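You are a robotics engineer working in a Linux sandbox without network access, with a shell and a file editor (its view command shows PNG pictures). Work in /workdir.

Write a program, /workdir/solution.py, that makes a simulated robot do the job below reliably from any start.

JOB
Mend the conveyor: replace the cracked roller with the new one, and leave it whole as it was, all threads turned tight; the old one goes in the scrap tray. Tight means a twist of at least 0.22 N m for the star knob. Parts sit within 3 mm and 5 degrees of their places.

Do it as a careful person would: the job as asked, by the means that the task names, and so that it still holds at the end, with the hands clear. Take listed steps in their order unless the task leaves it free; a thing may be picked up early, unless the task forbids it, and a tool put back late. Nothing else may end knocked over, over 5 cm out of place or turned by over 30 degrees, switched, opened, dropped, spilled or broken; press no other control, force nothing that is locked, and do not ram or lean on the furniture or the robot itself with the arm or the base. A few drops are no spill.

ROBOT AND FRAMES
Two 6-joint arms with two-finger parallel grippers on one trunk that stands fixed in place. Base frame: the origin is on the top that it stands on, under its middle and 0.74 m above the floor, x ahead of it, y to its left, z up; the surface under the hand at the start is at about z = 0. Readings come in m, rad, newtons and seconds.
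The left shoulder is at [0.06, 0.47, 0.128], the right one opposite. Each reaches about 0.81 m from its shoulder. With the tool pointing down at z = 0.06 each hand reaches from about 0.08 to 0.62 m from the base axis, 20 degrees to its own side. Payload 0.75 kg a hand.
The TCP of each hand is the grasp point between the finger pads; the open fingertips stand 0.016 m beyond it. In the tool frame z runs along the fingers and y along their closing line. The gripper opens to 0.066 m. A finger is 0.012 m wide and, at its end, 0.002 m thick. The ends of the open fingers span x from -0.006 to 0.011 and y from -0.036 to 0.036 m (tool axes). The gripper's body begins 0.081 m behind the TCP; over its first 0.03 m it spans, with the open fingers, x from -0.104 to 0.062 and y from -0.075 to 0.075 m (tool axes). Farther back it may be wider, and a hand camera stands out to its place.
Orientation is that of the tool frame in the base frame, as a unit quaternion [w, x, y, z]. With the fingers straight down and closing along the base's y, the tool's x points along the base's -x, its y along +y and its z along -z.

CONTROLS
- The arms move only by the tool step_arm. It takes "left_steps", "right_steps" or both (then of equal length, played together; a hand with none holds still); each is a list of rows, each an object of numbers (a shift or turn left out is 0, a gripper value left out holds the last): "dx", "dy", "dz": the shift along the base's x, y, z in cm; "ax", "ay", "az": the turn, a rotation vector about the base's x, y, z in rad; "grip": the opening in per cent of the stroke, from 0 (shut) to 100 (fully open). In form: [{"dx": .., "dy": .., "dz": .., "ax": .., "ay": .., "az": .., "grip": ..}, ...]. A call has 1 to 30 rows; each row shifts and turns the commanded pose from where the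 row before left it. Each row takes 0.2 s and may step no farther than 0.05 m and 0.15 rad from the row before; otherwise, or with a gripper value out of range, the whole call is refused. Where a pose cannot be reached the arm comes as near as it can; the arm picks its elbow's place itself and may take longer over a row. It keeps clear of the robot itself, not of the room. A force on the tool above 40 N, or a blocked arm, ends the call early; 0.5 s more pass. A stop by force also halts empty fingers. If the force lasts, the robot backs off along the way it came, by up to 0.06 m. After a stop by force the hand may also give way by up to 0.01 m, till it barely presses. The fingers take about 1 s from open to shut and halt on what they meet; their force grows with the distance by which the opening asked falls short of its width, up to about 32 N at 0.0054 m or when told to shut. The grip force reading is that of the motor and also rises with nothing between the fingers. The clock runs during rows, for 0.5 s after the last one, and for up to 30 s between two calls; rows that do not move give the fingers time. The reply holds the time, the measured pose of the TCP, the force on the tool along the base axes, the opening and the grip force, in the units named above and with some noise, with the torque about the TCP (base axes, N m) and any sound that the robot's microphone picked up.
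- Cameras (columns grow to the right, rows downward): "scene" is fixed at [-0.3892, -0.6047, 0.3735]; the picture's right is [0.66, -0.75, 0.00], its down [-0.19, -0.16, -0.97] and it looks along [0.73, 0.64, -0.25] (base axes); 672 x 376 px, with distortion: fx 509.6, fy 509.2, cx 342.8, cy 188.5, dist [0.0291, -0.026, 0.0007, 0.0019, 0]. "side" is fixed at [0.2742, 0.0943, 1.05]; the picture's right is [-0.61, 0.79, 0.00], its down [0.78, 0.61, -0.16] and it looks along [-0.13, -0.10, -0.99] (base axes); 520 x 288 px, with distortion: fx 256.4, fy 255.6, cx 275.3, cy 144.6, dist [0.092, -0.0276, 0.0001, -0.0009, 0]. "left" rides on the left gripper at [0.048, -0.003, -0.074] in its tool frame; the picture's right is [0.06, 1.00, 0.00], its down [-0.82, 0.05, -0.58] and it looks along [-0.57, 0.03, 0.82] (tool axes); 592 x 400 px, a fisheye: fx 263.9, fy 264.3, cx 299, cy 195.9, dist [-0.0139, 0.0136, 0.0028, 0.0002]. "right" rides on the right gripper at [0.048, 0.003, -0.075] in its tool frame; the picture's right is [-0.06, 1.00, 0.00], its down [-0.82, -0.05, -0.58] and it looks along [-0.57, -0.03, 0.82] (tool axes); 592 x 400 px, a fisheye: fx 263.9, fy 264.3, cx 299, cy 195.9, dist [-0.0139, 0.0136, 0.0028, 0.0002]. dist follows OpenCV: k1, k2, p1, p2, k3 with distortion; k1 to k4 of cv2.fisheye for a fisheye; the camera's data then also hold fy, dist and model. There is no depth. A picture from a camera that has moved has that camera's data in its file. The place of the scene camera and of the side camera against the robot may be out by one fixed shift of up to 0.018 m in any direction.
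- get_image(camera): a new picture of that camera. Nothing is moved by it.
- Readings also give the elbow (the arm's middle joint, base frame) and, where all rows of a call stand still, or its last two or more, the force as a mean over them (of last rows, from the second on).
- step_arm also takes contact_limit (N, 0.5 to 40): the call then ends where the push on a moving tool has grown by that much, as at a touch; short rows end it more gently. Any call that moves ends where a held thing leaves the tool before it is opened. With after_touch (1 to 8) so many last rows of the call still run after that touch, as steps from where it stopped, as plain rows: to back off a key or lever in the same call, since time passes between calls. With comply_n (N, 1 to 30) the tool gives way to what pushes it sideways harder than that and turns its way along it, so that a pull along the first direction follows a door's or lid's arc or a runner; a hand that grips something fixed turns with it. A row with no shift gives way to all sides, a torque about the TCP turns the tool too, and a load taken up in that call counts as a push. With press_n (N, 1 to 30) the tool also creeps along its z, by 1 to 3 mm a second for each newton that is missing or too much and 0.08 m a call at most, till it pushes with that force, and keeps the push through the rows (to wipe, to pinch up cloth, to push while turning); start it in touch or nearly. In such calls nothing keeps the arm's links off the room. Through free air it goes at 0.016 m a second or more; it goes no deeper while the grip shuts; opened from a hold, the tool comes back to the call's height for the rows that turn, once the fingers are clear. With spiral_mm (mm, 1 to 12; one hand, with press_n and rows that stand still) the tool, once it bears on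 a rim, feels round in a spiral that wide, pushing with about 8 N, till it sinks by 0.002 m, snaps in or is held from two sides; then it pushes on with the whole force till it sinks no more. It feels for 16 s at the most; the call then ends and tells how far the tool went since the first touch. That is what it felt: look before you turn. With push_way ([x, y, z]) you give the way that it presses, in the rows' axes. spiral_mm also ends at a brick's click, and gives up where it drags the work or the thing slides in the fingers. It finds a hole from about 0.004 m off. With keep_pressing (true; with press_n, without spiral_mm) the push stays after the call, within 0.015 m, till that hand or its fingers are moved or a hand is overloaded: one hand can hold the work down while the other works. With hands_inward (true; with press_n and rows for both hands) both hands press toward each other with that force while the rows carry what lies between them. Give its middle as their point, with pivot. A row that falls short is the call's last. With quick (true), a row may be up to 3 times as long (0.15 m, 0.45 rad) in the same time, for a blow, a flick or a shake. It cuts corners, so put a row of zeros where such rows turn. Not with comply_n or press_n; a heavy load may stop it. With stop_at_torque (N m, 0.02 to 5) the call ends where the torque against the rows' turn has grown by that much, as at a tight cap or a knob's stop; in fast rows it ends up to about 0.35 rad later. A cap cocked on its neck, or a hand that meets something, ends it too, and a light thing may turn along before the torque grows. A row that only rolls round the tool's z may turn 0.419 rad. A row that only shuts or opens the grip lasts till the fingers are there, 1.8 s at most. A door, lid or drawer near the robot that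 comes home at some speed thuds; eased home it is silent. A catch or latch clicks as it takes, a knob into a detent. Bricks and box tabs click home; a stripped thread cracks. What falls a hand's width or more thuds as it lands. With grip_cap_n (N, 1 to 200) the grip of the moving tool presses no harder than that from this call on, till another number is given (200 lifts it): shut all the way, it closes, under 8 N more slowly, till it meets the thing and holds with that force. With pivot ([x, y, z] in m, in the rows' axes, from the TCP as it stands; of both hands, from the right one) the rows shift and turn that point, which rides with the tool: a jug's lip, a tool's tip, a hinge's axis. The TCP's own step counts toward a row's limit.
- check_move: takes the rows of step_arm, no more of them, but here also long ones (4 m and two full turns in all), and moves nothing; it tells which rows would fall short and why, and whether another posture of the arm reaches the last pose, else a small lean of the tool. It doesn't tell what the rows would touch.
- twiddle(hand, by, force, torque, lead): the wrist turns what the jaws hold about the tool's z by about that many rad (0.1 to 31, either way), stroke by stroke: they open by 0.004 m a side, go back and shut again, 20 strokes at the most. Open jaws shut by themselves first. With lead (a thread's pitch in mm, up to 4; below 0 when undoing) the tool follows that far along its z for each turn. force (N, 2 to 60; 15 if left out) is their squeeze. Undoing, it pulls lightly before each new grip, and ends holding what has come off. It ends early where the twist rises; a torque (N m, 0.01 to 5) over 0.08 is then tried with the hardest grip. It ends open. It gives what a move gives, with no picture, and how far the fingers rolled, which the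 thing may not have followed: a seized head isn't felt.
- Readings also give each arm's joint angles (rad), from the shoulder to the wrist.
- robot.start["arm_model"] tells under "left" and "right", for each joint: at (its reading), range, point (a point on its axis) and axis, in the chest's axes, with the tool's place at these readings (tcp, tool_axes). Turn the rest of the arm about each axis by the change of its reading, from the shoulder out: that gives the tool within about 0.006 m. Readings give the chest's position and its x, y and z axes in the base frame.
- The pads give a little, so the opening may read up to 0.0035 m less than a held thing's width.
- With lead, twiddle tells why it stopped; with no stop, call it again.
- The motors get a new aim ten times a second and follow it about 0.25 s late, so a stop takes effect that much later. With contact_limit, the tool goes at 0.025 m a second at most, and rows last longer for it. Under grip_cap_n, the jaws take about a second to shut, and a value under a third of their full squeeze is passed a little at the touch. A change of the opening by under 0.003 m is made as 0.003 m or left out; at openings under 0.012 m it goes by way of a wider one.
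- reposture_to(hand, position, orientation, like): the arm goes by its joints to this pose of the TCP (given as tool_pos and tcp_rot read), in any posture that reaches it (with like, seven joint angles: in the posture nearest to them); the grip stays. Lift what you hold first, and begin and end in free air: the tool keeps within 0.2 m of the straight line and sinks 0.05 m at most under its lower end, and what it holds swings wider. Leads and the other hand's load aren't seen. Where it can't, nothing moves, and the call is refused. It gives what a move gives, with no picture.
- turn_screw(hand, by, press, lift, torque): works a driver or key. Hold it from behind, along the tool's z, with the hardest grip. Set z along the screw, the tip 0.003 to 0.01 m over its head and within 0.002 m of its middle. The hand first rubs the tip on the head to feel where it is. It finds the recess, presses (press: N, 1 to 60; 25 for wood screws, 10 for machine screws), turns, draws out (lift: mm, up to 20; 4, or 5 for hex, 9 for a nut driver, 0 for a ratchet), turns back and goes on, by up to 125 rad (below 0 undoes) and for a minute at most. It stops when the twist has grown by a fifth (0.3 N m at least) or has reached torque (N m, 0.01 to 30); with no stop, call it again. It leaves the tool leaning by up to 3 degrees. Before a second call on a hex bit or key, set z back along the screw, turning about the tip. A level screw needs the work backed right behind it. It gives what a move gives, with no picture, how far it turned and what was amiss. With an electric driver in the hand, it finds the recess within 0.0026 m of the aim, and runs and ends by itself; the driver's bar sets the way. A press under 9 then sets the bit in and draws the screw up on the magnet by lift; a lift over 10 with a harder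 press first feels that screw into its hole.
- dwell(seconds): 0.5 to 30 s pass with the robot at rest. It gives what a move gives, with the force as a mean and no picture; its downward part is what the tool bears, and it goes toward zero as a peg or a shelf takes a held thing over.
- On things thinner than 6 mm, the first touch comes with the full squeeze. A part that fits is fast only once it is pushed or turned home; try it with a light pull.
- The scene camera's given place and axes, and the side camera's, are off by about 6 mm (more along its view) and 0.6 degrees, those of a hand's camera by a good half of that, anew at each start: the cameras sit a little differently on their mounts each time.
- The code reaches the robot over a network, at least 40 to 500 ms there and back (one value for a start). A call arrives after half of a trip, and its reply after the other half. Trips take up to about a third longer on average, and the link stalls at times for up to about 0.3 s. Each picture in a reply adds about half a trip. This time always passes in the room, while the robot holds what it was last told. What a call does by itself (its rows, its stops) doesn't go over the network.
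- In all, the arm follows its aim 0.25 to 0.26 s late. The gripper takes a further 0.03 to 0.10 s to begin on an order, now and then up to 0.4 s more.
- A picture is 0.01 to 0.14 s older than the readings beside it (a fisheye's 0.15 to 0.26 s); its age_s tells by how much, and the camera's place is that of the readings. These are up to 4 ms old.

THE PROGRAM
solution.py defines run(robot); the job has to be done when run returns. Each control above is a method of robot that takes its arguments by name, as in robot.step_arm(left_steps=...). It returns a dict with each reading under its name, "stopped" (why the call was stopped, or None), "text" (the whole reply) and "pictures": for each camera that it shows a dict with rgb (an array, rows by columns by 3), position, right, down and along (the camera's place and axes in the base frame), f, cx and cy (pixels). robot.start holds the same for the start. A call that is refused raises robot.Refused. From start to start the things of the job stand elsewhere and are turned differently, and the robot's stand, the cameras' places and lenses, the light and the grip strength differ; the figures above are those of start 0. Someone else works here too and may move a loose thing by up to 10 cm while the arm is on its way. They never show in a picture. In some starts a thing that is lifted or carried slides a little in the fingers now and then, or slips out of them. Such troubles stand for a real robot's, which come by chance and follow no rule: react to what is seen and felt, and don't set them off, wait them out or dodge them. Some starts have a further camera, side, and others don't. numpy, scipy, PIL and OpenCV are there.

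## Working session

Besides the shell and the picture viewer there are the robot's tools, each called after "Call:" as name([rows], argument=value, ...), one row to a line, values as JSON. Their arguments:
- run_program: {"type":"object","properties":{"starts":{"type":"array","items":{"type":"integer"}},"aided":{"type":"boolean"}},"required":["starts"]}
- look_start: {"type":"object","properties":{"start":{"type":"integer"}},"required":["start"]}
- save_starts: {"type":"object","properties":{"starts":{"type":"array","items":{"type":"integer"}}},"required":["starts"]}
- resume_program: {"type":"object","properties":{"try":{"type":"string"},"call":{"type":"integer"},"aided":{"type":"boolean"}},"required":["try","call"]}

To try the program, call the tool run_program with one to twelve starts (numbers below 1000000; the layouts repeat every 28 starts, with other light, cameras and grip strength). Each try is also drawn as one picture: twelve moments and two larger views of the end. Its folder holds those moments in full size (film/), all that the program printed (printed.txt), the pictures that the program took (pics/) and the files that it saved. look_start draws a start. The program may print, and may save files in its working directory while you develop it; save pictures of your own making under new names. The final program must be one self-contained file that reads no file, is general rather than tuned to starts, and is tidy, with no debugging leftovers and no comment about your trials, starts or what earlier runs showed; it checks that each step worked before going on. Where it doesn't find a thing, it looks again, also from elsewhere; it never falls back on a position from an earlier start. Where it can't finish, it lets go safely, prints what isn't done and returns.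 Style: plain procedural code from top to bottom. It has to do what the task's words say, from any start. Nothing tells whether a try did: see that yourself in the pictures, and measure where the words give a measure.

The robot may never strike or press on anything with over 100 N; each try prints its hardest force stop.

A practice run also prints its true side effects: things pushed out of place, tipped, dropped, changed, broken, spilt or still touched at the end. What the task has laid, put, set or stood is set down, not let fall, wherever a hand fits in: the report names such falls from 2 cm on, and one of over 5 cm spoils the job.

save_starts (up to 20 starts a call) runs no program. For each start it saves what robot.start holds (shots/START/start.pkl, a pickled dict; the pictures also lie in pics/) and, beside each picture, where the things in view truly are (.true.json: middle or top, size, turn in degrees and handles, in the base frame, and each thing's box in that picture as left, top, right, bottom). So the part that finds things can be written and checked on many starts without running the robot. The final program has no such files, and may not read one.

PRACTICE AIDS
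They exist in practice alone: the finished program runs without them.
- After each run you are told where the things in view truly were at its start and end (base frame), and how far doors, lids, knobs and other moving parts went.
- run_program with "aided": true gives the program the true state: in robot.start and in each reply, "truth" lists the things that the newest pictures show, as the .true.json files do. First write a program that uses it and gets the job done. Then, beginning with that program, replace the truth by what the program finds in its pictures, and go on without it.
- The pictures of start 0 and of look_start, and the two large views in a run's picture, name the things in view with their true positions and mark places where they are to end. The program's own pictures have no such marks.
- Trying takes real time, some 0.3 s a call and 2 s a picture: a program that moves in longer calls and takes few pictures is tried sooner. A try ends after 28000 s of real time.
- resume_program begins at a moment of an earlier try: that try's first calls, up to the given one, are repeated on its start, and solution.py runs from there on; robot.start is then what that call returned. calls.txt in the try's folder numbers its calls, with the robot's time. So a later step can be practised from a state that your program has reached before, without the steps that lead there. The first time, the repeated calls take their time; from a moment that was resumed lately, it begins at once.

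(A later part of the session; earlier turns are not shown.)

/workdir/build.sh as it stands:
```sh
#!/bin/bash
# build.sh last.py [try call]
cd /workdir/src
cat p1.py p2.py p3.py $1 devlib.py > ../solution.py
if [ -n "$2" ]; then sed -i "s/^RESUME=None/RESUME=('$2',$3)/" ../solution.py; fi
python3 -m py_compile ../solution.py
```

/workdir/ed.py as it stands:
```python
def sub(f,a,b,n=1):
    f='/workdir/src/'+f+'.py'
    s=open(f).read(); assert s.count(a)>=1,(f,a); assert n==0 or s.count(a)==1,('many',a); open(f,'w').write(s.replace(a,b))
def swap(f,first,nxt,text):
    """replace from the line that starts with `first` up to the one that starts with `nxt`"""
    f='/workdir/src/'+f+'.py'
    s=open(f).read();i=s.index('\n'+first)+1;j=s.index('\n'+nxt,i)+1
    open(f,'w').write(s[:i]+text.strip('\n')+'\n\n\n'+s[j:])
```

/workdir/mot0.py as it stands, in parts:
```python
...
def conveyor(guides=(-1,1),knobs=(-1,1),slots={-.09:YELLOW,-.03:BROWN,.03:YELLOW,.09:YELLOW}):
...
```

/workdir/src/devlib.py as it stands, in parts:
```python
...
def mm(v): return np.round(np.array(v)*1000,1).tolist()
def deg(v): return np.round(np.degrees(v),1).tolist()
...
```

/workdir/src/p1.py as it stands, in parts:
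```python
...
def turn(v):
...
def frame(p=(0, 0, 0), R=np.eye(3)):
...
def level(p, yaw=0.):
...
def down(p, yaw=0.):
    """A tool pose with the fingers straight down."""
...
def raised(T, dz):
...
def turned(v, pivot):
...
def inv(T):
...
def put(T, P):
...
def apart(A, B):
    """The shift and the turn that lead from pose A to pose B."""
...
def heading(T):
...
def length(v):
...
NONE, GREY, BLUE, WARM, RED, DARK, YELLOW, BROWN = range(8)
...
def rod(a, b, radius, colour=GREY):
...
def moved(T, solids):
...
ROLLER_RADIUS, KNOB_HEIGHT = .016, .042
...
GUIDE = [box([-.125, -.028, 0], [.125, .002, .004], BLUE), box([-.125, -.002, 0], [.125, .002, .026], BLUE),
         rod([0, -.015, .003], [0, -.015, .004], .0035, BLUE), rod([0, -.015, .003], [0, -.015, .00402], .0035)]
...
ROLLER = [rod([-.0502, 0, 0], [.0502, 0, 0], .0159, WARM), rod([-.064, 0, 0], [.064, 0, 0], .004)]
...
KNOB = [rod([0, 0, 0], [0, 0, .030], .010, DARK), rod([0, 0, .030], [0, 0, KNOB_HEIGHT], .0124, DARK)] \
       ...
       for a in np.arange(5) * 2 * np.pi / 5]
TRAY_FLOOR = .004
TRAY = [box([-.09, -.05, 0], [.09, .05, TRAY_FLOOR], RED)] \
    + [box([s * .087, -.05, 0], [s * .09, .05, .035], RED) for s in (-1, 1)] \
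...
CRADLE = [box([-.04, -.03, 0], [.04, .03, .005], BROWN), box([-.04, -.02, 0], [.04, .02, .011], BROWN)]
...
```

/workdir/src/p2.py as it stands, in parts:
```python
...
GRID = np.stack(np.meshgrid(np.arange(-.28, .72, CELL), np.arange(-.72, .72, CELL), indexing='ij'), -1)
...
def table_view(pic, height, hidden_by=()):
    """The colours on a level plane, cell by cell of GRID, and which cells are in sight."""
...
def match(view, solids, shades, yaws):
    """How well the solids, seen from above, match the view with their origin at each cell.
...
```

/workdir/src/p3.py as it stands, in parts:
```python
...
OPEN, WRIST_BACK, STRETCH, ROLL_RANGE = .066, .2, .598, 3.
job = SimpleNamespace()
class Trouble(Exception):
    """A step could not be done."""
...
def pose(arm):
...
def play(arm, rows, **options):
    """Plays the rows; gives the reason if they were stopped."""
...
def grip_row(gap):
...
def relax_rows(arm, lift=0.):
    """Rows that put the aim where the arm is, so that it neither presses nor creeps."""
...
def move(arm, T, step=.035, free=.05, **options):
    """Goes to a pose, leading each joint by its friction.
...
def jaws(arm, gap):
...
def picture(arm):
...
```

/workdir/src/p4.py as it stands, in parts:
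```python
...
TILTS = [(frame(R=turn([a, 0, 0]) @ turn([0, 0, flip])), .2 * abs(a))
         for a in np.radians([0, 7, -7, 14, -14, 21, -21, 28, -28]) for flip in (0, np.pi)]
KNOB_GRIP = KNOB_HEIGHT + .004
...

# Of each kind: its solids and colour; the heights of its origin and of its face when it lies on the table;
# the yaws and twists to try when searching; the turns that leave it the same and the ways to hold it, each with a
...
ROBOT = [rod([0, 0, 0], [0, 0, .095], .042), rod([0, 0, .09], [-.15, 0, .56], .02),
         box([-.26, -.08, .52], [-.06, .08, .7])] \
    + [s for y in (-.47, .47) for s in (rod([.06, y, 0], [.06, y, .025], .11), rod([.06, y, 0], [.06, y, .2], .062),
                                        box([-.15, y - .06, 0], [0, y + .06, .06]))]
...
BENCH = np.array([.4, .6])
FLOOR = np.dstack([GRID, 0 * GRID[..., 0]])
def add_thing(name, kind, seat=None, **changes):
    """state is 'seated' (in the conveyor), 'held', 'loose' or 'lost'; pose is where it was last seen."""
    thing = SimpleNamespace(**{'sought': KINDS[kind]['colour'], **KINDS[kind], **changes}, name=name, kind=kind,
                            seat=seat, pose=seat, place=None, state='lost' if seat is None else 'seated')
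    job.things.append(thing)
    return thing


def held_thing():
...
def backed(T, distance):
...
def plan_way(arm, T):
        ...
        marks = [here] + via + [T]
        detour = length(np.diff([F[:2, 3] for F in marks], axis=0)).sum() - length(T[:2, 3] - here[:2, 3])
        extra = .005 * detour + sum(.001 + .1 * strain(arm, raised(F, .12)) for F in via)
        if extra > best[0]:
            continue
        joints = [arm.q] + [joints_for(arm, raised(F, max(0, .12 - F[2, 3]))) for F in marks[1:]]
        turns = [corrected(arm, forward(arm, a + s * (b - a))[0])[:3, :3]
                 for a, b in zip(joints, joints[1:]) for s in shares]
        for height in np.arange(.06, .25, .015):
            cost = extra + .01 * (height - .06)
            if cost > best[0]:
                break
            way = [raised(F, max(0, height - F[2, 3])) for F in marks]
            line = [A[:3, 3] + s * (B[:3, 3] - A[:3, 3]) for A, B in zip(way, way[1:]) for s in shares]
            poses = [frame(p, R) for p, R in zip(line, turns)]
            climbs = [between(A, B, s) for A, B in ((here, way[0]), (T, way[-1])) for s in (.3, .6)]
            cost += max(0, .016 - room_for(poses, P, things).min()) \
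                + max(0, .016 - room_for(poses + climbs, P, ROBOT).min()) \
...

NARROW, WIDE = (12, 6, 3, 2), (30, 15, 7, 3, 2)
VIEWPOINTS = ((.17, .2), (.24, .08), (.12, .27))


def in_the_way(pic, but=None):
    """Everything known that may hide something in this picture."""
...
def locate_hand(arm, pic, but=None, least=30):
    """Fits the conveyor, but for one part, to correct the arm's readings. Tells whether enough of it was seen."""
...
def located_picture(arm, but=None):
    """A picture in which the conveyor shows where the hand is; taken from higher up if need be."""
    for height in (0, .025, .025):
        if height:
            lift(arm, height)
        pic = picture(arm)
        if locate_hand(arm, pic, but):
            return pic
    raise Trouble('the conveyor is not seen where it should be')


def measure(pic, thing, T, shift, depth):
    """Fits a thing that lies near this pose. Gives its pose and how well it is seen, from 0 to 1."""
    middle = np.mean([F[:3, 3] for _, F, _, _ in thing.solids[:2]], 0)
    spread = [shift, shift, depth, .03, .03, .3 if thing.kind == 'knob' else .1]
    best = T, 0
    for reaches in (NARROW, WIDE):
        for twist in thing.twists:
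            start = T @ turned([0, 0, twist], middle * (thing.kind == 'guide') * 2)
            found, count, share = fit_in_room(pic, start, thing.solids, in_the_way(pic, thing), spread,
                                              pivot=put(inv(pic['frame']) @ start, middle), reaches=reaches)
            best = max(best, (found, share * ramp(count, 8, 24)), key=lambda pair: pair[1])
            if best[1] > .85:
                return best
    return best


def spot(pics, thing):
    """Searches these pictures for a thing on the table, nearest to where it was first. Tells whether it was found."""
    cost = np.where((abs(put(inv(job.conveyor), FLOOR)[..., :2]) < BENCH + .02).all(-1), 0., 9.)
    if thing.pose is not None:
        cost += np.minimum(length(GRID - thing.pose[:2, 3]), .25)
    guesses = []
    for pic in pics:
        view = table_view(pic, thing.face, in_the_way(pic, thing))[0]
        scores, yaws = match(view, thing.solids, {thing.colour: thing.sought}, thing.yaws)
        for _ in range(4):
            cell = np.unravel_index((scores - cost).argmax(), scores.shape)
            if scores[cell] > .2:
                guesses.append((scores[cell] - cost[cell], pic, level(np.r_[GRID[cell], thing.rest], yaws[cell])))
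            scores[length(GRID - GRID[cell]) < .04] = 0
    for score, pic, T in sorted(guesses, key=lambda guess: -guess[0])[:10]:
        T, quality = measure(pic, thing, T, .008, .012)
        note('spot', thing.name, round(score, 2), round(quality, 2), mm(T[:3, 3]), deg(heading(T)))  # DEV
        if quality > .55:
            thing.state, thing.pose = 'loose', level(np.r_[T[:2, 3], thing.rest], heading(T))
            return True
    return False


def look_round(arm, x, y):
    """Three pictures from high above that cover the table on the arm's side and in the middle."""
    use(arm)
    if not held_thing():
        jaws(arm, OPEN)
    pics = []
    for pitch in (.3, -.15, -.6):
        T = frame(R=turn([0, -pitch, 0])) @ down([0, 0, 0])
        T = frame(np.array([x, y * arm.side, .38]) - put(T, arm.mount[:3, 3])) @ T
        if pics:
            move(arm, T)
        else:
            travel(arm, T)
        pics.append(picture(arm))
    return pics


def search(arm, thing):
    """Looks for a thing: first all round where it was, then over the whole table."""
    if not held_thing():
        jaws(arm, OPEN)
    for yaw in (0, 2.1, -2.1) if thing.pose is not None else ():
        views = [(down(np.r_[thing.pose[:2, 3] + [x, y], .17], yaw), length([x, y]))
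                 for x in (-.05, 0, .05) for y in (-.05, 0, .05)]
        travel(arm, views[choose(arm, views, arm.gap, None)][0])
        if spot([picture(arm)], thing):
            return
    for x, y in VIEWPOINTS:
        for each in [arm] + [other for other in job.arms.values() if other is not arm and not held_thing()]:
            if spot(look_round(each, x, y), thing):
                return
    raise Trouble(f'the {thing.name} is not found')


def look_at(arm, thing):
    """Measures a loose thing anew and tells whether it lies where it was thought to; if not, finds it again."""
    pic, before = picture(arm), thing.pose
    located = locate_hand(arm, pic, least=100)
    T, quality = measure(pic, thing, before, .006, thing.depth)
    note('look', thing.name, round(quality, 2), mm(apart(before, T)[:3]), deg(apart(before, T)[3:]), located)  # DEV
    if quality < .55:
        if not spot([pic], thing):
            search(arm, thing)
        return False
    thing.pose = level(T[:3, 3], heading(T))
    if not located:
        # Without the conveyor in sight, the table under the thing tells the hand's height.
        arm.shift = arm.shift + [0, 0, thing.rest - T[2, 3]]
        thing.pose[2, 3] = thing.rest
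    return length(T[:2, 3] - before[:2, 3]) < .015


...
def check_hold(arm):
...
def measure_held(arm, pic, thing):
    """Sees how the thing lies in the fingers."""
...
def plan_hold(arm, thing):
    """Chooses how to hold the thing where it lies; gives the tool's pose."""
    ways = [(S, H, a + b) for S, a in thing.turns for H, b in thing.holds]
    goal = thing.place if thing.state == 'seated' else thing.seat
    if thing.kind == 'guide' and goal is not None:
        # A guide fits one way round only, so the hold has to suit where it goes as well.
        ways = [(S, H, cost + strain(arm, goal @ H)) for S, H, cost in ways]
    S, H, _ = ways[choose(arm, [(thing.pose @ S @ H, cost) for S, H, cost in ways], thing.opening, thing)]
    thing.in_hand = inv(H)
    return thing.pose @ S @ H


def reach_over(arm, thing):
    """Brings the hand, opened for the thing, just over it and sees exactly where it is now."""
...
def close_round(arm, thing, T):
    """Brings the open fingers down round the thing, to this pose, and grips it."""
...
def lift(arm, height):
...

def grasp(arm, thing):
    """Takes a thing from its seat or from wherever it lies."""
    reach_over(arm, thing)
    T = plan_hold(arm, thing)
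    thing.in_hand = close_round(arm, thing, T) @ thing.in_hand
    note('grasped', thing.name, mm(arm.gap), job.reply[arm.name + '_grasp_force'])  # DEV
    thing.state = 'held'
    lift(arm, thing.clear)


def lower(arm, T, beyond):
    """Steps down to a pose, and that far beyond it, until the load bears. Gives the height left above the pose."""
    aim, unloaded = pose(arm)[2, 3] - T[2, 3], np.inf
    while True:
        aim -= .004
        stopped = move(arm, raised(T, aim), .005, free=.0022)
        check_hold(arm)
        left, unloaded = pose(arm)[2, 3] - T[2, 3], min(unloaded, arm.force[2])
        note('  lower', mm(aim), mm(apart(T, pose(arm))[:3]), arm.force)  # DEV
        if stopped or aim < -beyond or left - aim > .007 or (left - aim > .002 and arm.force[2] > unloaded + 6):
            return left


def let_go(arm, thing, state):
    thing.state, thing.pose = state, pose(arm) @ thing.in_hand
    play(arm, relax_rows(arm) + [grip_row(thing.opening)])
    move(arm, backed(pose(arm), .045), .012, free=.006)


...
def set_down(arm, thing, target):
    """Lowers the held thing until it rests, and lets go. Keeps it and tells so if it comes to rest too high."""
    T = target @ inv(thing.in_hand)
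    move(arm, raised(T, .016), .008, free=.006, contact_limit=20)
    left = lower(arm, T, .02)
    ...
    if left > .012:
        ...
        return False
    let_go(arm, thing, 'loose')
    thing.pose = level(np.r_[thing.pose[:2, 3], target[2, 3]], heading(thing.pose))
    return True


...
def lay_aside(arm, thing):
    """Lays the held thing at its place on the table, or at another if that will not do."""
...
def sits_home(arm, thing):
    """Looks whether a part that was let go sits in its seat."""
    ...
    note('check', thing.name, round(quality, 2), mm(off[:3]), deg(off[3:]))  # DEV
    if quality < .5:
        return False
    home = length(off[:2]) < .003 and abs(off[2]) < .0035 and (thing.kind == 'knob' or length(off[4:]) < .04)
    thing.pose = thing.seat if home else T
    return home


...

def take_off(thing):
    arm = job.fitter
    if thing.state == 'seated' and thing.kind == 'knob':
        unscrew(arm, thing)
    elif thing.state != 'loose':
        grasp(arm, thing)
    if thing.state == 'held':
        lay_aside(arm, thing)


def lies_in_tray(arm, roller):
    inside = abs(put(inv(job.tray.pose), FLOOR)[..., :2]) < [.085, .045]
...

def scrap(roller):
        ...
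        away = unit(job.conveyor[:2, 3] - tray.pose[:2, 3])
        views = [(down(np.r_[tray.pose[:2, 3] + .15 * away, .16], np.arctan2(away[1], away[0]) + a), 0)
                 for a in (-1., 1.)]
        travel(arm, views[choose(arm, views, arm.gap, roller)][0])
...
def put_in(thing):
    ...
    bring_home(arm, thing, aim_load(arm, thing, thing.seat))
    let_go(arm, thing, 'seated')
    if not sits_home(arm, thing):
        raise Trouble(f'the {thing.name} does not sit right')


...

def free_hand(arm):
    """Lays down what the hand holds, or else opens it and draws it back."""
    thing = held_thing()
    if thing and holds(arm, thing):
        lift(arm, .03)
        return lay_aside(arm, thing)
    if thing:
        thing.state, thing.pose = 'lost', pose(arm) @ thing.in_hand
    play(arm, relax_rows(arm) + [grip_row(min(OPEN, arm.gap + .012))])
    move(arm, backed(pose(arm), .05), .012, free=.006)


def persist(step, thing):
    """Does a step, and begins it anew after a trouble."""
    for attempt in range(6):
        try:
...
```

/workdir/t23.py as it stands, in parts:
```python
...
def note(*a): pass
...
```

```bash
cd /workdir && grep -h " check " runs/025_*/o.txt runs/023_*/o.txt | python3 -c "
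import sys,re,numpy as np
D={}
for l in sys.stdin:
    v=re.findall(r'\[([^\]]*)\]',l);a=[float(x) for x in v[0].split(',')+v[1].split(',')]
    w=l.split('[')[0].split();D.setdefault(w[-2],[]).append([float(w[-1])]+a)
for k,v in D.items():
    v=np.array(v);print(k,len(v),'q',np.sort(v[:,0])[:4],'max',abs(v[:,1:]).max(0),'xy',np.sort(np.hypot(v[:,1],v[:,2]))[-3:].round(1))
"
cat > e.py <<'E'
from ed import *
sub('p1','''TRAY_FLOOR = .004
''','''# A knob that lies on its side, in a frame on the table under its middle.
FALLEN = frame([-.0255, 0, .01], turn([0, 1.43, 0]) @ turn([0, 0, np.pi]))
TRAY_FLOOR = .004
''')
swap('p4','# Of each kind','ROBOT = ','''
# Of each kind: its solids and colour; the heights of its origin and of its face when it lies on the table; the yaws
# and twists to try when searching, and how far its height may be off; the turns that leave it the same and the ways
# to hold it, each with a cost; its width in the jaws and the opening to take it; how it may shift in them; the
# heights over its seat at which it bears on the rim and at which it is clear.
KINDS = {
    'knob': dict(
        solids=KNOB, colour=DARK, rest=0., face=.036, yaws=[0.], twists=np.radians([0, 36, 18, 54]), depth=.008,
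        turns=[(level([0, 0, 0], a), 0) for a in np.arange(5) * 2 * np.pi / 5],
        holds=[(down([0, 0, KNOB_GRIP], -1.03), 0)], width=.0305, opening=.046,
        shifts=[.002, .002, .002, .025, .025, .3], rim=.006, clear=.019),
    'fallen knob': dict(
        solids=moved(FALLEN, KNOB), face=.015, yaws=np.radians(range(0, 360, 20)), twists=[0, np.pi],
        turns=[(np.eye(4), 0)], holds=[(frame([.01, 0, .0165], turn([0, b, 0])) @ down([0, 0, .008], a), .1 * abs(b - .7))
                                       for a in (0, np.pi) for b in (.5, .7, .9)]),
    'guide': dict(
        solids=GUIDE, colour=BLUE, rest=0., face=.008, yaws=np.radians(range(0, 180, 5)), twists=[0, np.pi],
        depth=.0003, turns=[(np.eye(4), 0)],
        holds=[(down([0, 0, .029], a) @ frame([-.012, 0, 0]), 0) for a in (0, np.pi)], width=.0034, opening=.022,
        shifts=[.004, .0003, .003, .003, .04, .01], rim=.016, clear=.021),
    'roller': dict(
        solids=ROLLER, colour=WARM, rest=ROLLER_RADIUS, face=.02, yaws=np.radians(range(0, 180, 10)), twists=[0],
        depth=.008, turns=TILTS, holds=[(down([x, 0, .008]), 4 * abs(x)) for x in (0, -.015, .015)], width=.031,
        opening=.041, shifts=[.005, .0015, .003, 1e-4, .06, .03], rim=.008, clear=.024),
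    'tray': dict(
        solids=TRAY, colour=RED, rest=0., face=.02, yaws=np.radians(range(0, 180, 10)), twists=[0], depth=.002),
    'cradle': dict(
        solids=CRADLE, colour=BROWN, rest=0., face=.008, yaws=np.radians(range(0, 180, 15)), twists=[0]),
}
''')
sub('p4','''}


ROBOT''','''}

ROBOT''')
sub('p4','rod([.06, y, 0], [.06, y, .2], .062)','rod([.06, y, 0], [.06, y, .14], .09)')
sub('p4','''seat=seat, pose=seat, place=None, state=''','''seat=seat, pose=seat, place=None, missed=[], state=''')
sub('p4','np.arange(.06, .25, .015)','np.arange(.09, .25, .015)')
sub('p4','.01 * (height - .06)','.01 * (height - .09)')
sub('p4',""".3 if thing.kind == 'knob' else .1]""",""".3 if thing.colour == DARK else .1]""")
swap('p4','def spot(','def look_round','''
def sighting(pics, thing):
    """How well and where a thing is seen on the table in these pictures, nearest to where it was first."""
    cost = np.where((abs(put(inv(job.conveyor), FLOOR)[..., :2]) < BENCH + .02).all(-1), 0., 9.)
    if thing.pose is not None:
        cost += np.minimum(length(GRID - thing.pose[:2, 3]), .25)
    guesses = []
    for pic in pics:
        view = table_view(pic, thing.face, in_the_way(pic))[0]
        scores, yaws = match(view, thing.solids, {thing.colour: thing.sought}, thing.yaws)
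        for _ in range(4):
            cell = np.unravel_index((scores - cost).argmax(), scores.shape)
            if scores[cell] > .2:
                guesses.append((scores[cell] - cost[cell], pic, level(np.r_[GRID[cell], thing.rest], yaws[cell])))
            scores[length(GRID - GRID[cell]) < .04] = 0
    for score, pic, T in sorted(guesses, key=lambda guess: -guess[0])[:10]:
        T, quality = measure(pic, thing, T, .008, .012)
        note('spot', thing.name, thing.kind, round(score, 2), round(quality, 2), mm(T[:3, 3]), deg(heading(T)))  # DEV
        if quality > SEEN:
            return quality, level(np.r_[T[:2, 3], thing.rest], heading(T))
    return 0, None


def spot(pics, thing):
    """Searches these pictures for a thing, and for a knob also on its side. Tells whether it was found."""
    thing.state, best = 'lost', 0
    forms = [dict(KINDS[kind], kind=kind) for kind in ('knob', 'fallen knob')] if thing.colour == DARK else [{}]
    for form, (quality, T) in [(form, sighting(pics, SimpleNamespace(**{**vars(thing), **form}))) for form in forms]:
        if quality > best:
            vars(thing).update(form, state='loose', pose=T)
            best = quality
    return best > 0


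def fell_into_seat(arm, pic, thing):
    """Tells whether a part that was lost over its seat is seen there."""
    if thing.seat is None or length(thing.pose[:2, 3] - thing.seat[:2, 3]) > .03 or not locate_hand(arm, pic):
        return False
    T, quality = measure(pic, thing, raised(thing.seat, .004), .004, .008)
    note('in seat?', thing.name, round(quality, 2), mm(apart(thing.seat, T)[:3]), deg(apart(thing.seat, T)[3:]))  # DEV
    if quality > SEEN:
        thing.state, thing.pose = 'seated', T
    return quality > SEEN
''')
sub('p4','''NARROW, WIDE = (12, 6, 3, 2), (30, 15, 7, 3, 2)
''','''NARROW, WIDE = (12, 6, 3, 2), (30, 15, 7, 3, 2)
SEEN = .55
''')
sub('p4','if quality < .55:','if quality < SEEN:')
sub('p4','''        if spot([picture(arm)], thing):
            return
''','''        pic = picture(arm)
        if fell_into_seat(arm, pic, thing) or spot([pic], thing):
            return
''')
sub('p4','''    ways = [(S, H, a + b) for S, a in thing.turns for H, b in thing.holds]
''','''    ways = [(S, H, a + b + .1 * sum(length(apart(thing.pose @ S @ H, T)) < .15 for T in thing.missed))
            for S, a in thing.turns for H, b in thing.holds]
''')
swap('p4','def grasp(','def lower(','''
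def grasp(arm, thing):
    """Takes a thing from its seat or from wherever it lies. A hold that fails is shunned the next time."""
    reach_over(arm, thing)
    T = plan_hold(arm, thing)
    thing.missed.append(T)
    thing.in_hand = close_round(arm, thing, T) @ thing.in_hand
    note('grasped', thing.name, mm(arm.gap), job.reply[arm.name + '_grasp_force'])  # DEV
    thing.state, thing.missed, fallen = 'held', [], thing.kind == 'fallen knob'
    if fallen:
        vars(thing).update(KINDS['knob'], kind='knob', in_hand=thing.in_hand @ FALLEN)
    lift(arm, thing.clear)
    if fallen:
        lay_aside(arm, thing)
        raise Trouble(f'the {thing.name} had to be stood up first')
''')
swap('p4','def take_off(','def lies_in_tray','''
def take_off(thing):
    arm = job.fitter
    if thing.state == 'lost':
        search(arm, thing)
    if thing.state == 'seated':
        (unscrew if thing.kind == 'knob' else grasp)(arm, thing)
        lay_aside(arm, thing)
''')
sub('p4','''.15 * away, .16], np.arctan2(away[1], away[0]) + a), 0)
                 for a in (-1., 1.)]''','''.15 * away, .19], np.arctan2(away[1], away[0]) + a), 0)
                 for a in (-1.5, 1.5)]''')
sub('p4','''    if not sits_home(arm, thing):
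        raise''','''    if not sits_home(arm, thing):
        thing.state = 'lost'
        raise''')
sub('p4','''    if quality < .5:
        return False
    home = length(off[:2]) < .003 and abs(off[2]) < .0035 and (thing.kind == 'knob' or length(off[4:]) < .04)
    thing.pose = thing.seat if home else T
    return home
''','''    return quality > .5 and length(off[:2]) < .003 and abs(off[2]) < .0035 \\
        and (thing.kind == 'knob' or length(off[4:]) < .04)
''')
sub('p4','''    let_go(arm, thing, 'seated')
''','''    let_go(arm, thing, 'seated', thing.seat)
''')
sub('p4','''def let_go(arm, thing, state):
    thing.state, thing.pose = state, pose(arm) @ thing.in_hand
''','''def let_go(arm, thing, state, at):
    thing.state, thing.pose = state, at
''')
sub('p4','''    let_go(arm, thing, 'loose')
    thing.pose = level(np.r_[thing.pose[:2, 3], target[2, 3]], heading(thing.pose))
''','''    at = pose(arm) @ thing.in_hand
    let_go(arm, thing, 'loose', level(np.r_[at[:2, 3], target[2, 3]], heading(at)))
''')
swap('p4','def free_hand(','def persist(','''
def free_hand(arm):
    """Lays aside what the hand holds or, failing that, sets it down right here; then opens and draws back."""
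    thing = held_thing()
    if thing:
        try:
            lift(arm, .03)
            return lay_aside(arm, thing)
        except Trouble:
            if thing.state == 'held':
                lower(arm, raised(pose(arm), thing.rest - (pose(arm) @ thing.in_hand)[2, 3]), .01)
                thing.state, thing.pose = 'lost', pose(arm) @ thing.in_hand
    play(arm, relax_rows(arm) + [grip_row(min(OPEN, arm.gap + .012))])
    move(arm, backed(pose(arm), .05), .012, free=.006)
''')
E
python3 e.py && cat > src/x5.py <<'E'
# fault injection: drop knobs tilted so that they tip over
_set_down=set_down;_dropped=[]
def set_down(arm,thing,target):
    if thing.kind=='knob' and thing.name not in _dropped:
        _dropped.append(thing.name)
        rs=np.random.RandomState(int(abs(job.conveyor[:2,3].sum())*1e6)%100000+len(_dropped))
        a=rs.uniform(0,6.28)
        T=raised(turned(.55*np.array([np.cos(a),np.sin(a),0]),target[:3,3])@target,.018)@inv(thing.in_hand)
        move(arm,T,.008);note('INJECT drop',deg(a))
        jaws(arm,.06);check_hold(arm)
    return _set_down(arm,thing,target)
_plan_job=plan_job
def plan_job():
    s=_plan_job()
    def again(t):
        grasp(job.fitter,t);measure_held(job.fitter,picture(job.fitter),t);lay_aside(job.fitter,t)
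    return s[:2]+[(again,s[0][1]),(again,s[1][1])]
E
./build.sh "p4.py x5.py"
```

```text
roller 21 q [0.8  0.81 0.9  0.91] max [0.9 0.4 2.3 0.  1.5 0.3] xy [0.7 0.8 0.9]
guide 43 q [0.82 0.82 0.83 0.84] max [3.8 1.3 2.9 1.  0.7 3.9] xy [1.7 2.  4. ]
knob 41 q [0.62 0.68 0.7  0.74] max [ 0.7  1.7  3.3  0.6  0.7 67.3] xy [1.5 1.6 1.8]
```

Call:
run_program(starts=[0,1,3,8,9,24], aided=true)

```text
start 0: the program ran to its end; ended at 458 s after 269 calls; force stops 0; side effects: none; picture: runs/027_start0/film.png
truly, at the start (base frame, m): yellow roller middle [0.23, 0.07, 0.046], turned -90.0 degrees; yellow roller middle [0.23, 0.01, 0.046], turned -90.0 degrees; new roller middle [0.205, -0.339, 0.016], turned -60.0 degrees; yellow roller middle [0.23, -0.11, 0.046], turned -90.0 degrees; side guide middle [0.3, -0.02, 0.063], turned -90.0 degrees; side guide middle [0.16, -0.02, 0.063], turned 90.0 degrees; star knob middle [0.302, -0.021, 0.075], turned -90.0 degrees; star knob middle [0.158, -0.021, 0.075], turned -90.0 degrees; cracked roller middle [0.23, -0.05, 0.046], turned -90.0 degrees; scrap top [0.36, 0.293, 0.004], turned -60.0 degrees; scrap tray middle [0.36, 0.293, 0.018], turned -60.0 degrees; leaflet middle [0.523, -0.06, 0.133], turned -90.0 degrees
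truly, at the end (base frame, m): yellow roller middle [0.23, 0.07, 0.046], turned -90.0 degrees; yellow roller middle [0.23, 0.01, 0.046], turned -90.0 degrees; new roller middle [0.205, -0.339, 0.016], turned -60.0 degrees; yellow roller middle [0.229, -0.11, 0.045], turned -90.0 degrees; side guide middle [0.3, -0.02, 0.063], turned -90.0 degrees; side guide middle [0.16, -0.02, 0.063], turned 90.0 degrees; star knob middle [-0.021, -0.195, 0.021], turned 1.0 degrees; star knob middle [0.031, -0.182, 0.021], turned -142.0 degrees; cracked roller middle [0.23, -0.05, 0.046], turned -90.0 degrees; scrap top [0.36, 0.293, 0.004], turned -60.0 degrees; scrap tray middle [0.36, 0.293, 0.018], turned -60.0 degrees; leaflet middle [0.523, -0.06, 0.133], turned -90.0 degrees
The conveyor is mended.
real 1210 cpu 45 pics 29

start 1: the program ran to its end; ended at 324 s after 179 calls; force stops 0; side effects: none; picture: runs/027_start1/film.png
truly, at the start (base frame, m): yellow roller middle [0.28, -0.03, 0.046], turned -90.0 degrees; yellow roller middle [0.28, -0.09, 0.046], turned -90.0 degrees; new roller middle [0.416, -0.327, 0.016], turned -156.0 degrees; yellow roller middle [0.28, -0.21, 0.046], turned -90.0 degrees; side guide middle [0.35, -0.12, 0.063], turned -90.0 degrees; side guide middle [0.21, -0.12, 0.063], turned 90.0 degrees; star knob middle [0.352, -0.121, 0.075], turned -90.0 degrees; star knob middle [0.208, -0.121, 0.075], turned -90.0 degrees; cracked roller middle [0.28, -0.15, 0.046], turned -90.0 degrees; scrap top [0.237, 0.168, 0.004], turned -59.0 degrees; scrap tray middle [0.237, 0.168, 0.018], turned -59.0 degrees; leaflet middle [0.601, -0.091, 0.133], turned -90.0 degrees
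truly, at the end (base frame, m): yellow roller middle [0.28, -0.03, 0.046], turned -90.0 degrees; yellow roller middle [0.28, -0.09, 0.046], turned -90.0 degrees; new roller middle [0.416, -0.327, 0.016], turned -156.0 degrees; yellow roller middle [0.28, -0.21, 0.046], turned -90.0 degrees; side guide middle [0.35, -0.12, 0.063], turned -90.0 degrees; side guide middle [0.21, -0.12, 0.063], turned 90.0 degrees; star knob middle [0.363, -0.412, 0.021], turned 1.0 degrees; star knob middle [0.037, -0.186, 0.021], turned 1.0 degrees; cracked roller middle [0.28, -0.15, 0.046], turned -90.0 degrees; scrap top [0.237, 0.168, 0.004], turned -59.0 degrees; scrap tray middle [0.237, 0.168, 0.018], turned -59.0 degrees; leaflet middle [0.601, -0.091, 0.133], turned -90.0 degrees
The conveyor is mended.
real 805 cpu 35 pics 20

start 3: the program ran to its end; ended at 447 s after 233 calls; force stops 0; side effects: none; picture: runs/027_start3/film.png
truly, at the start (base frame, m): yellow roller middle [0.18, 0.02, 0.046], turned -90.0 degrees; yellow roller middle [0.18, -0.04, 0.046], turned -90.0 degrees; new roller middle [0.041, -0.256, 0.016], turned -71.0 degrees; yellow roller middle [0.18, -0.16, 0.046], turned -90.0 degrees; side guide middle [0.25, -0.07, 0.063], turned -90.0 degrees; side guide middle [0.11, -0.07, 0.063], turned 90.0 degrees; star knob middle [0.252, -0.071, 0.075], turned -90.0 degrees; star knob middle [0.108, -0.071, 0.075], turned -90.0 degrees; cracked roller middle [0.18, -0.1, 0.046], turned -90.0 degrees; scrap top [0.24, 0.195, 0.004], turned -70.0 degrees; leaflet middle [0.444, -0.15, 0.133], turned -104.0 degrees; scrap tray middle [0.24, 0.195, 0.018], turned -70.0 degrees
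truly, at the end (base frame, m): yellow roller middle [0.18, 0.02, 0.046], turned -90.0 degrees; yellow roller middle [0.18, -0.04, 0.046], turned -90.0 degrees; new roller middle [0.045, -0.259, 0.016], turned -71.0 degrees; yellow roller middle [0.18, -0.16, 0.046], turned -90.0 degrees; side guide middle [0.25, -0.07, 0.063], turned -90.0 degrees; side guide middle [0.11, -0.07, 0.063], turned 90.0 degrees; star knob middle [0.005, -0.213, 0.021], turned 0.0 degrees; star knob middle [0.049, -0.186, 0.021], turned -71.0 degrees; cracked roller middle [0.18, -0.1, 0.046], turned -90.0 degrees; scrap top [0.24, 0.195, 0.004], turned -70.0 degrees; leaflet middle [0.444, -0.15, 0.133], turned -104.0 degrees; scrap tray middle [0.24, 0.195, 0.018], turned -70.0 degrees
The conveyor is mended.
real 1190 cpu 44 pics 27

start 8: the program ran to its end; ended at 397 s after 210 calls; force stops 0; side effects: none; picture: runs/027_start8/film.png
truly, at the start (base frame, m): yellow roller middle [0.28, 0.17, 0.046], turned -90.0 degrees; yellow roller middle [0.28, 0.11, 0.046], turned -90.0 degrees; new roller middle [0.36, -0.102, 0.016], turned -106.0 degrees; yellow roller middle [0.28, -0.01, 0.046], turned -90.0 degrees; side guide middle [0.35, 0.08, 0.063], turned -90.0 degrees; side guide middle [0.21, 0.08, 0.063], turned 90.0 degrees; star knob middle [0.352, 0.079, 0.075], turned -90.0 degrees; star knob middle [0.208, 0.079, 0.075], turned -90.0 degrees; cracked roller middle [0.28, 0.05, 0.046], turned -90.0 degrees; scrap top [0.25, 0.401, 0.004], turned -97.0 degrees; leaflet middle [0.548, 0.124, 0.133], turned -91.0 degrees; scrap tray middle [0.25, 0.401, 0.018], turned -97.0 degrees
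truly, at the end (base frame, m): yellow roller middle [0.28, 0.17, 0.046], turned -90.0 degrees; yellow roller middle [0.28, 0.11, 0.046], turned -90.0 degrees; new roller middle [0.36, -0.102, 0.016], turned -106.0 degrees; yellow roller middle [0.28, -0.01, 0.046], turned -90.0 degrees; side guide middle [0.35, 0.08, 0.063], turned -90.0 degrees; side guide middle [0.21, 0.08, 0.063], turned 90.0 degrees; star knob middle [0.355, 0.273, 0.021], turned -71.0 degrees; star knob middle [0.03, 0.183, 0.021], turned 145.0 degrees; cracked roller middle [0.28, 0.05, 0.046], turned -90.0 degrees; scrap top [0.25, 0.401, 0.004], turned -97.0 degrees; scrap tray middle [0.25, 0.401, 0.018], turned -97.0 degrees; leaflet middle [0.548, 0.124, 0.133], turned -91.0 degrees
The conveyor is mended.
real 1062 cpu 38 pics 23

start 9: the program ran to its end; ended at 381 s after 234 calls; force stops 3, the hardest at 55 N; side effects: none; picture: runs/027_start9/film.png
truly, at the start (base frame, m): yellow roller middle [0.33, 0.02, 0.046], turned -90.0 degrees; yellow roller middle [0.33, -0.04, 0.046], turned -90.0 degrees; new roller middle [0.351, -0.376, 0.016], turned -135.0 degrees; yellow roller middle [0.33, -0.16, 0.046], turned -90.0 degrees; side guide middle [0.4, -0.07, 0.063], turned -90.0 degrees; side guide middle [0.26, -0.07, 0.063], turned 90.0 degrees; star knob middle [0.402, -0.071, 0.075], turned -90.0 degrees; star knob middle [0.258, -0.071, 0.075], turned -90.0 degrees; cracked roller middle [0.33, -0.1, 0.046], turned -90.0 degrees; scrap top [0.28, 0.232, 0.004], turned -86.0 degrees; scrap tray middle [0.28, 0.232, 0.018], turned -86.0 degrees; leaflet middle [0.607, -0.16, 0.133], turned -84.0 degrees
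truly, at the end (base frame, m): yellow roller middle [0.33, 0.02, 0.046], turned -90.0 degrees; yellow roller middle [0.33, -0.04, 0.046], turned -90.0 degrees; new roller middle [0.351, -0.376, 0.016], turned -135.0 degrees; yellow roller middle [0.33, -0.16, 0.046], turned -90.0 degrees; side guide middle [0.4, -0.07, 0.063], turned -90.0 degrees; side guide middle [0.26, -0.07, 0.063], turned 90.0 degrees; star knob middle [0.408, -0.262, 0.021], turned -70.0 degrees; star knob middle [0.199, 0.004, 0.021], turned -72.0 degrees; cracked roller middle [0.33, -0.1, 0.046], turned -90.0 degrees; scrap top [0.28, 0.232, 0.004], turned -86.0 degrees; scrap tray middle [0.28, 0.232, 0.018], turned -86.0 degrees; leaflet middle [0.607, -0.16, 0.133], turned -84.0 degrees
The conveyor is mended.
real 1033 cpu 38 pics 25

start 24: the program ran to its end; ended at 2958 s after 1090 calls; force stops 0; side effects: none; picture: runs/027_start24/film.png
truly, at the start (base frame, m): yellow roller middle [0.33, 0.17, 0.046], turned -90.0 degrees; yellow roller middle [0.33, 0.11, 0.046], turned -90.0 degrees; new roller middle [0.164, -0.122, 0.016], turned 92.0 degrees; yellow roller middle [0.33, -0.01, 0.046], turned -90.0 degrees; side guide middle [0.4, 0.08, 0.063], turned -90.0 degrees; side guide middle [0.26, 0.08, 0.063], turned 90.0 degrees; star knob middle [0.402, 0.079, 0.075], turned -90.0 degrees; star knob middle [0.258, 0.079, 0.075], turned -90.0 degrees; cracked roller middle [0.33, 0.05, 0.046], turned -90.0 degrees; scrap top [0.377, 0.334, 0.004], turned -107.0 degrees; scrap tray middle [0.377, 0.334, 0.018], turned -107.0 degrees; leaflet middle [0.636, 0.076, 0.133], turned -86.0 degrees
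truly, at the end (base frame, m): yellow roller middle [0.33, 0.17, 0.046], turned -90.0 degrees; yellow roller middle [0.33, 0.11, 0.046], turned -90.0 degrees; new roller middle [0.164, -0.122, 0.016], turned 92.0 degrees; yellow roller middle [0.33, -0.01, 0.046], turned -90.0 degrees; side guide middle [0.4, 0.08, 0.063], turned -90.0 degrees; side guide middle [0.26, 0.08, 0.063], turned 90.0 degrees; star knob middle [0.198, -0.002, 0.021], turned -72.0 degrees; star knob middle [0.211, 0.034, 0.015], turned -122.0 degrees; cracked roller middle [0.33, 0.05, 0.045], turned -90.0 degrees; scrap top [0.377, 0.334, 0.004], turned -107.0 degrees; scrap tray middle [0.377, 0.334, 0.018], turned -107.0 degrees
Given up: the far knob is not seen clearly. Not done: again far knob
real 4879 cpu 1047 pics 278
```

```bash
cd /workdir; for s in 0 1 3 8 9; do echo == $s; awk '$1>40' runs/027_start$s/o.txt | grep -E "TROUBLE|INJECT| spot .* (0\.[4-9][0-9]*|1.0) \[|STOP.*(force|blocked)|laid|PLACE|look |held|SHORT" | cut -c1-150; done | cut -d' ' -f1,3- | head -150
```

```text
==
62 held near knob 51 0.96 [1.8, -0.3, -0.0] [0.1, -0.3, 18.7] is [1.3, 0.2, 44.3]
63 INJECT drop 105.4
64 TROUBLE the near knob has left the fingers
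70 spot near knob knob 0.73 0.44 [82.2, -198.9, -0.3] 43.6
70 spot near knob fallen knob 0.71 0.84 [92.4, -200.6, -3.4] 31.9
91 TROUBLE the fingers do not get round the far knob
129 held far knob 42 0.95 [1.6, -0.8, -0.4] [-0.4, 0.2, 5.1] is [1.1, 1.3, 46.0]
130 INJECT drop 294.2
131 TROUBLE the far knob has left the fingers
137 spot far knob knob 0.52 0.46 [-45.9, -211.2, -0.1] 21.5
137 spot far knob fallen knob 0.54 0.91 [-46.5, -206.0, -4.4] -146.6
141 look near knob 0.95 [-3.5, 3.6, 4.6] [0.5, -0.5, 1.4] False
146 look near knob 0.97 [0.6, 0.4, -0.0] [0.6, -0.8, -0.2] False
149 STOP stopped in row 5 (right hand): the force on the tool changed by as much as was asked; the commanded pose now l [-0.3  0.9  1.6] 0.01
153 TROUBLE the fingers do not get round the near knob
161 look near knob 0.84 [-2.8, -4.3, -0.2] [0.1, -0.2, 0.9] True
166 look near knob 0.81 [0.3, 0.5, 0.8] [-0.0, -0.2, -0.6] False
178 held near knob 45 0.61 [-0.2, -0.9, 3.8] [-25.9, 0.7, -19.6] is [30.0, -0.9, 37.1]
183 laid near knob -0.2
185 TROUBLE the near knob had to be stood up first
191 look near knob 0.92 [11.9, -8.5, -0.6] [-0.1, 0.1, -0.9] False
195 look near knob 0.96 [-1.7, -0.1, -3.4] [-0.1, -0.4, -0.5] False
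200 held near knob 41 0.98 [-1.6, 0.8, -1.7] [0.1, 0.2, -1.6] is [-1.3, 0.8, 44.1]
204 held near knob 43 0.98 [-0.0, -0.1, 0.0] [0.1, 0.1, -1.7] is [-1.4, 0.8, 44.1]
209 laid near knob 0.4
216 look far knob 1.0 [6.3, 4.2, 10.4] [-0.1, 0.0, -0.5] False
222 look far knob 0.95 [-1.0, 0.3, -2.2] [-0.1, 0.2, -0.3] False
230 held far knob 57 0.71 [-1.8, -0.4, 0.6] [-2.0, -0.6, -2.5] is [21.7, -0.4, 36.6]
238 laid far knob -4.2
240 TROUBLE the far knob had to be stood up first
246 look far knob 0.89 [10.6, -5.5, -4.0] [-0.2, 0.0, -0.6] False
250 look far knob 0.88 [-1.7, 2.0, -2.7] [-0.4, -0.4, 71.4] False
255 held far knob 40 0.91 [-0.5, 0.7, -0.2] [0.4, -0.0, -0.7] is [-0.2, 0.7, 46.0]
259 held far knob 43 0.98 [0.0, -0.1, 0.0] [0.2, -0.0, -0.8] is [-0.2, 0.6, 46.0]
265 laid far knob -0.4
==
62 held near knob 42 0.89 [1.0, -0.1, -0.8] [0.4, 0.1, -59.3] is [0.5, 0.9, 46.1]
63 INJECT drop 242.9
64 TROUBLE the near knob has left the fingers
70 spot near knob knob 0.59 1.0 [27.1, -190.3, 1.8] -12.0
115 held far knob 38 0.9 [1.8, -0.5, 0.3] [0.0, -0.1, -7.1] is [1.5, 0.5, 45.9]
116 INJECT drop 270.0
117 TROUBLE the far knob has left the fingers
123 spot far knob knob 0.61 0.96 [354.0, -404.3, 0.7] 14.8
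126 look near knob 0.98 [0.7, 2.7, 0.9] [-0.2, -0.4, -0.5] True
130 look near knob 0.98 [-0.6, -0.3, 0.9] [-0.1, -0.1, 0.5] True
140 held near knob 39 0.95 [-1.2, 0.7, 0.3] [0.1, -0.6, 0.4] is [-0.6, 0.7, 46.2]
144 held near knob 38 0.93 [-0.1, 0.1, 0.1] [-0.1, -0.2, 0.5] is [-0.7, 0.8, 46.3]
149 laid near knob 2.2
155 look far knob 1.0 [-1.3, 0.5, 3.0] [0.2, -0.0, 0.4] False
159 look far knob 0.96 [-0.5, -1.4, -0.4] [0.3, -0.2, -0.2] False
165 held far knob 35 0.81 [1.0, 1.0, 0.6] [0.1, -0.2, -71.7] is [0.4, 1.0, 46.6]
169 held far knob 38 0.9 [-0.5, 0.7, -0.4] [0.6, -2.1, -71.3] is [-0.1, 1.6, 46.2]
175 laid far knob -0.2
==
61 held near knob 45 0.94 [0.7, 0.2, 0.4] [0.4, 0.1, -37.9] is [0.7, -1.2, 46.6]
62 INJECT drop 113.2
63 TROUBLE the near knob has left the fingers
69 spot near knob knob 0.33 0.91 [27.7, -194.4, 3.1] -21.3
110 held far knob 44 0.92 [1.9, -0.5, -0.3] [0.4, 0.0, -60.4] is [2.0, 1.0, 45.7]
111 INJECT drop 315.9
112 TROUBLE the far knob has left the fingers
118 spot far knob fallen knob 0.55 0.94 [-38.1, -246.8, 0.2] -134.7
121 look near knob 1.0 [1.5, 1.2, 4.1] [0.0, -0.1, -0.9] True
125 look near knob 0.94 [-0.4, -0.6, -1.0] [0.1, 0.0, -0.5] True
130 held near knob 34 0.79 [-2.6, 0.8, 0.2] [0.7, -0.7, -71.5] is [-2.9, 0.8, 46.3]
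134 held near knob 42 0.98 [-0.1, -0.1, 0.1] [-0.0, 0.1, 0.5] is [-3.1, 0.7, 46.4]
140 laid near knob 2.2
147 look far knob 0.93 [5.4, 2.6, 0.2] [-0.1, 0.2, 0.6] True
153 look far knob 0.97 [0.4, 1.4, -0.2] [-0.3, 0.3, 0.0] True
162 held far knob 34 0.77 [3.0, -0.3, 2.4] [48.6, 0.4, -53.6] is [-20.4, -0.3, 37.3]
167 laid far knob 3.2
169 TROUBLE the far knob had to be stood up first
175 look far knob 0.15 [7.4, 5.2, -1.5] [-0.1, 0.0, 21.8] False
175 spot far knob fallen knob 0.71 0.88 [-10.8, -199.8, 2.2] 144.1
178 look far knob 0.98 [8.1, 1.3, 4.9] [0.3, 0.1, 1.1] False
184 look far knob 0.95 [-1.8, -1.7, -1.3] [0.4, 0.3, -0.5] False
192 held far knob 53 0.79 [-1.1, 0.6, -0.0] [-39.2, -0.3, -44.8] is [21.8, 0.6, 35.8]
200 laid far knob -6.3
202 TROUBLE the far knob had to be stood up first
208 look far knob 0.98 [-4.1, 0.5, 4.8] [0.1, -0.4, -3.4] True
212 look far knob 0.93 [-0.2, 0.1, -2.7] [0.2, -0.2, -0.5] True
219 held far knob 30 0.79 [-2.1, 0.7, -0.3] [0.9, -0.5, -71.2] is [-2.5, 0.7, 46.4]
223 held far knob 37 0.97 [-0.1, -0.1, 0.1] [0.2, -0.0, 0.7] is [-2.7, 0.5, 46.5]
229 laid far knob 1.4
==
66 held near knob 49 0.94 [1.0, 0.0, -0.8] [-0.1, -0.4, 20.4] is [0.1, 0.2, 46.1]
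67 INJECT drop 30.3
68 TROUBLE the near knob has left the fingers
74 spot near knob knob 0.61 0.52 [56.9, 152.9, -4.9] 33.7
74 spot near knob fallen knob 0.64 0.82 [59.0, 153.7, -1.9] -50.2
119 held far knob 42 0.95 [-0.3, -0.1, -0.7] [1.0, -0.9, -31.5] is [-1.4, -1.7, 45.1]
120 INJECT drop 277.8
121 TROUBLE the far knob has left the fingers
126 spot far knob knob 0.44 0.96 [349.7, 277.5, 4.8] 28.1
126 spot far knob fallen knob 0.31 0.48 [683.4, 151.9, -3.5] -12.5
130 look near knob 0.88 [0.4, -2.6, 0.9] [-0.6, -0.3, 1.3] False
136 look near knob 0.75 [0.6, 1.3, 0.1] [-0.7, -0.3, -0.1] False
146 held near knob 48 0.83 [-2.4, -0.0, 2.0] [-0.5, 0.7, 0.5] is [-25.0, -0.0, 37.2]
152 laid near knob 1.6
154 TROUBLE the near knob had to be stood up first
161 look near knob 0.91 [1.2, 1.4, 0.7] [-0.2, -0.1, -1.5] False
165 look near knob 0.96 [-0.2, 1.0, -1.1] [-0.1, -0.5, -0.1] False
171 held near knob 41 0.93 [-1.2, 0.3, 0.0] [0.8, -0.4, -0.1] is [-1.2, 0.3, 46.7]
175 held near knob 42 0.95 [-0.1, -0.0, 0.3] [0.2, -0.1, -0.5] is [-1.4, 0.3, 47.0]
181 laid near knob -1.0
187 look far knob 0.87 [3.8, 0.8, 2.6] [-0.1, -0.0, 2.1] True
191 look far knob 0.89 [0.0, -0.2, -0.6] [-0.1, -0.1, -0.3] True
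196 held far knob 43 0.93 [-0.3, 0.8, 0.4] [0.5, -0.3, -71.7] is [-0.5, 0.8, 47.2]
200 held far knob 39 0.87 [-0.1, -0.0, -0.1] [-0.0, -0.2, 0.6] is [-0.6, 0.8, 47.1]
206 laid far knob 1.2
==
64 held near knob 38 0.9 [1.0, -0.4, 0.9] [0.3, -0.0, 6.9] is [-0.0, 1.1, 46.5]
65 INJECT drop 170.2
66 TROUBLE the near knob has left the fingers
71 spot near knob knob 0.57 0.98 [190.4, 6.3, 1.1] -5.4
118 held far knob 38 0.9 [0.7, -0.3, -0.7] [0.3, 0.1, -7.2] is [-1.1, 0.5, 50.5]
119 INJECT drop 273.0
120 TROUBLE the far knob has left the fingers
126 spot far knob knob 0.53 0.42 [387.1, -254.1, 0.8] 49.6
126 spot far knob knob 0.17 0.46 [633.7, -133.6, -2.2] 23.8
126 spot far knob fallen knob 0.59 0.97 [395.1, -250.8, -2.8] 161.8
129 look near knob 0.96 [0.2, -3.0, 1.0] [0.2, 0.2, -0.1] True
133 look near knob 0.89 [-0.9, -0.5, 0.5] [0.3, 0.4, -0.2] True
138 held near knob 28 0.7 [-0.7, 1.0, -1.1] [0.1, 0.3, -0.8] is [-0.2, 1.0, 44.5]
142 held near knob 36 0.88 [0.0, 0.0, -0.1] [-0.0, -0.1, -0.3] is [-0.2, 1.0, 44.3]
148 laid near knob 1.7
156 look far knob 0.95 [0.6, 2.1, 1.3] [0.3, 0.6, -0.4] True
161 look far knob 0.88 [-2.2, 0.2, -2.8] [0.3, 1.2, 0.1] False
164 STOP stopped in row 2 (right hand): the force on the tool passed its limit at 40 N (the readings are from after the [-1.4 -1.9  6.8] 0.14
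166 STOP stopped in row 3 (right hand): the force on the tool passed its limit at 42 N (the readings are from after the [-2.1 -1.1  6.3] 0.12
168 STOP stopped in row 3 (right hand): the force on the tool passed its limit at 55 N (the readings are from after the [-1.4 -1.2  6.1] 0.07
169 TROUBLE the fingers do not get round the far knob
177 look far knob 0.92 [2.4, 1.0, 0.2] [0.2, 0.4, -0.4] True
182 look far knob 0.86 [0.6, -0.4, -1.2] [0.3, 1.1, -0.0] False
194 held far knob 33 0.72 [-0.1, -0.8, 1.0] [-0.2, 1.4, 1.5] is [-28.7, -0.8, 32.9]
201 laid far knob -3.2
203 TROUBLE the far knob had to be stood up first
211 look far knob 1.0 [0.7, 5.9, 2.3] [-0.1, -0.2, 0.5] False
215 look far knob 1.0 [0.3, 0.5, -0.8] [-0.1, -0.4, -0.4] False
220 held far knob 37 0.95 [0.1, 1.1, 0.6] [-0.2, -0.5, -0.9] is [0.7, 1.1, 47.2]
224 held far knob 35 0.88 [-0.1, 0.0, 0.2] [-0.0, -0.1, -1.0] is [0.6, 1.1, 47.4]
230 laid far knob -0.8
```

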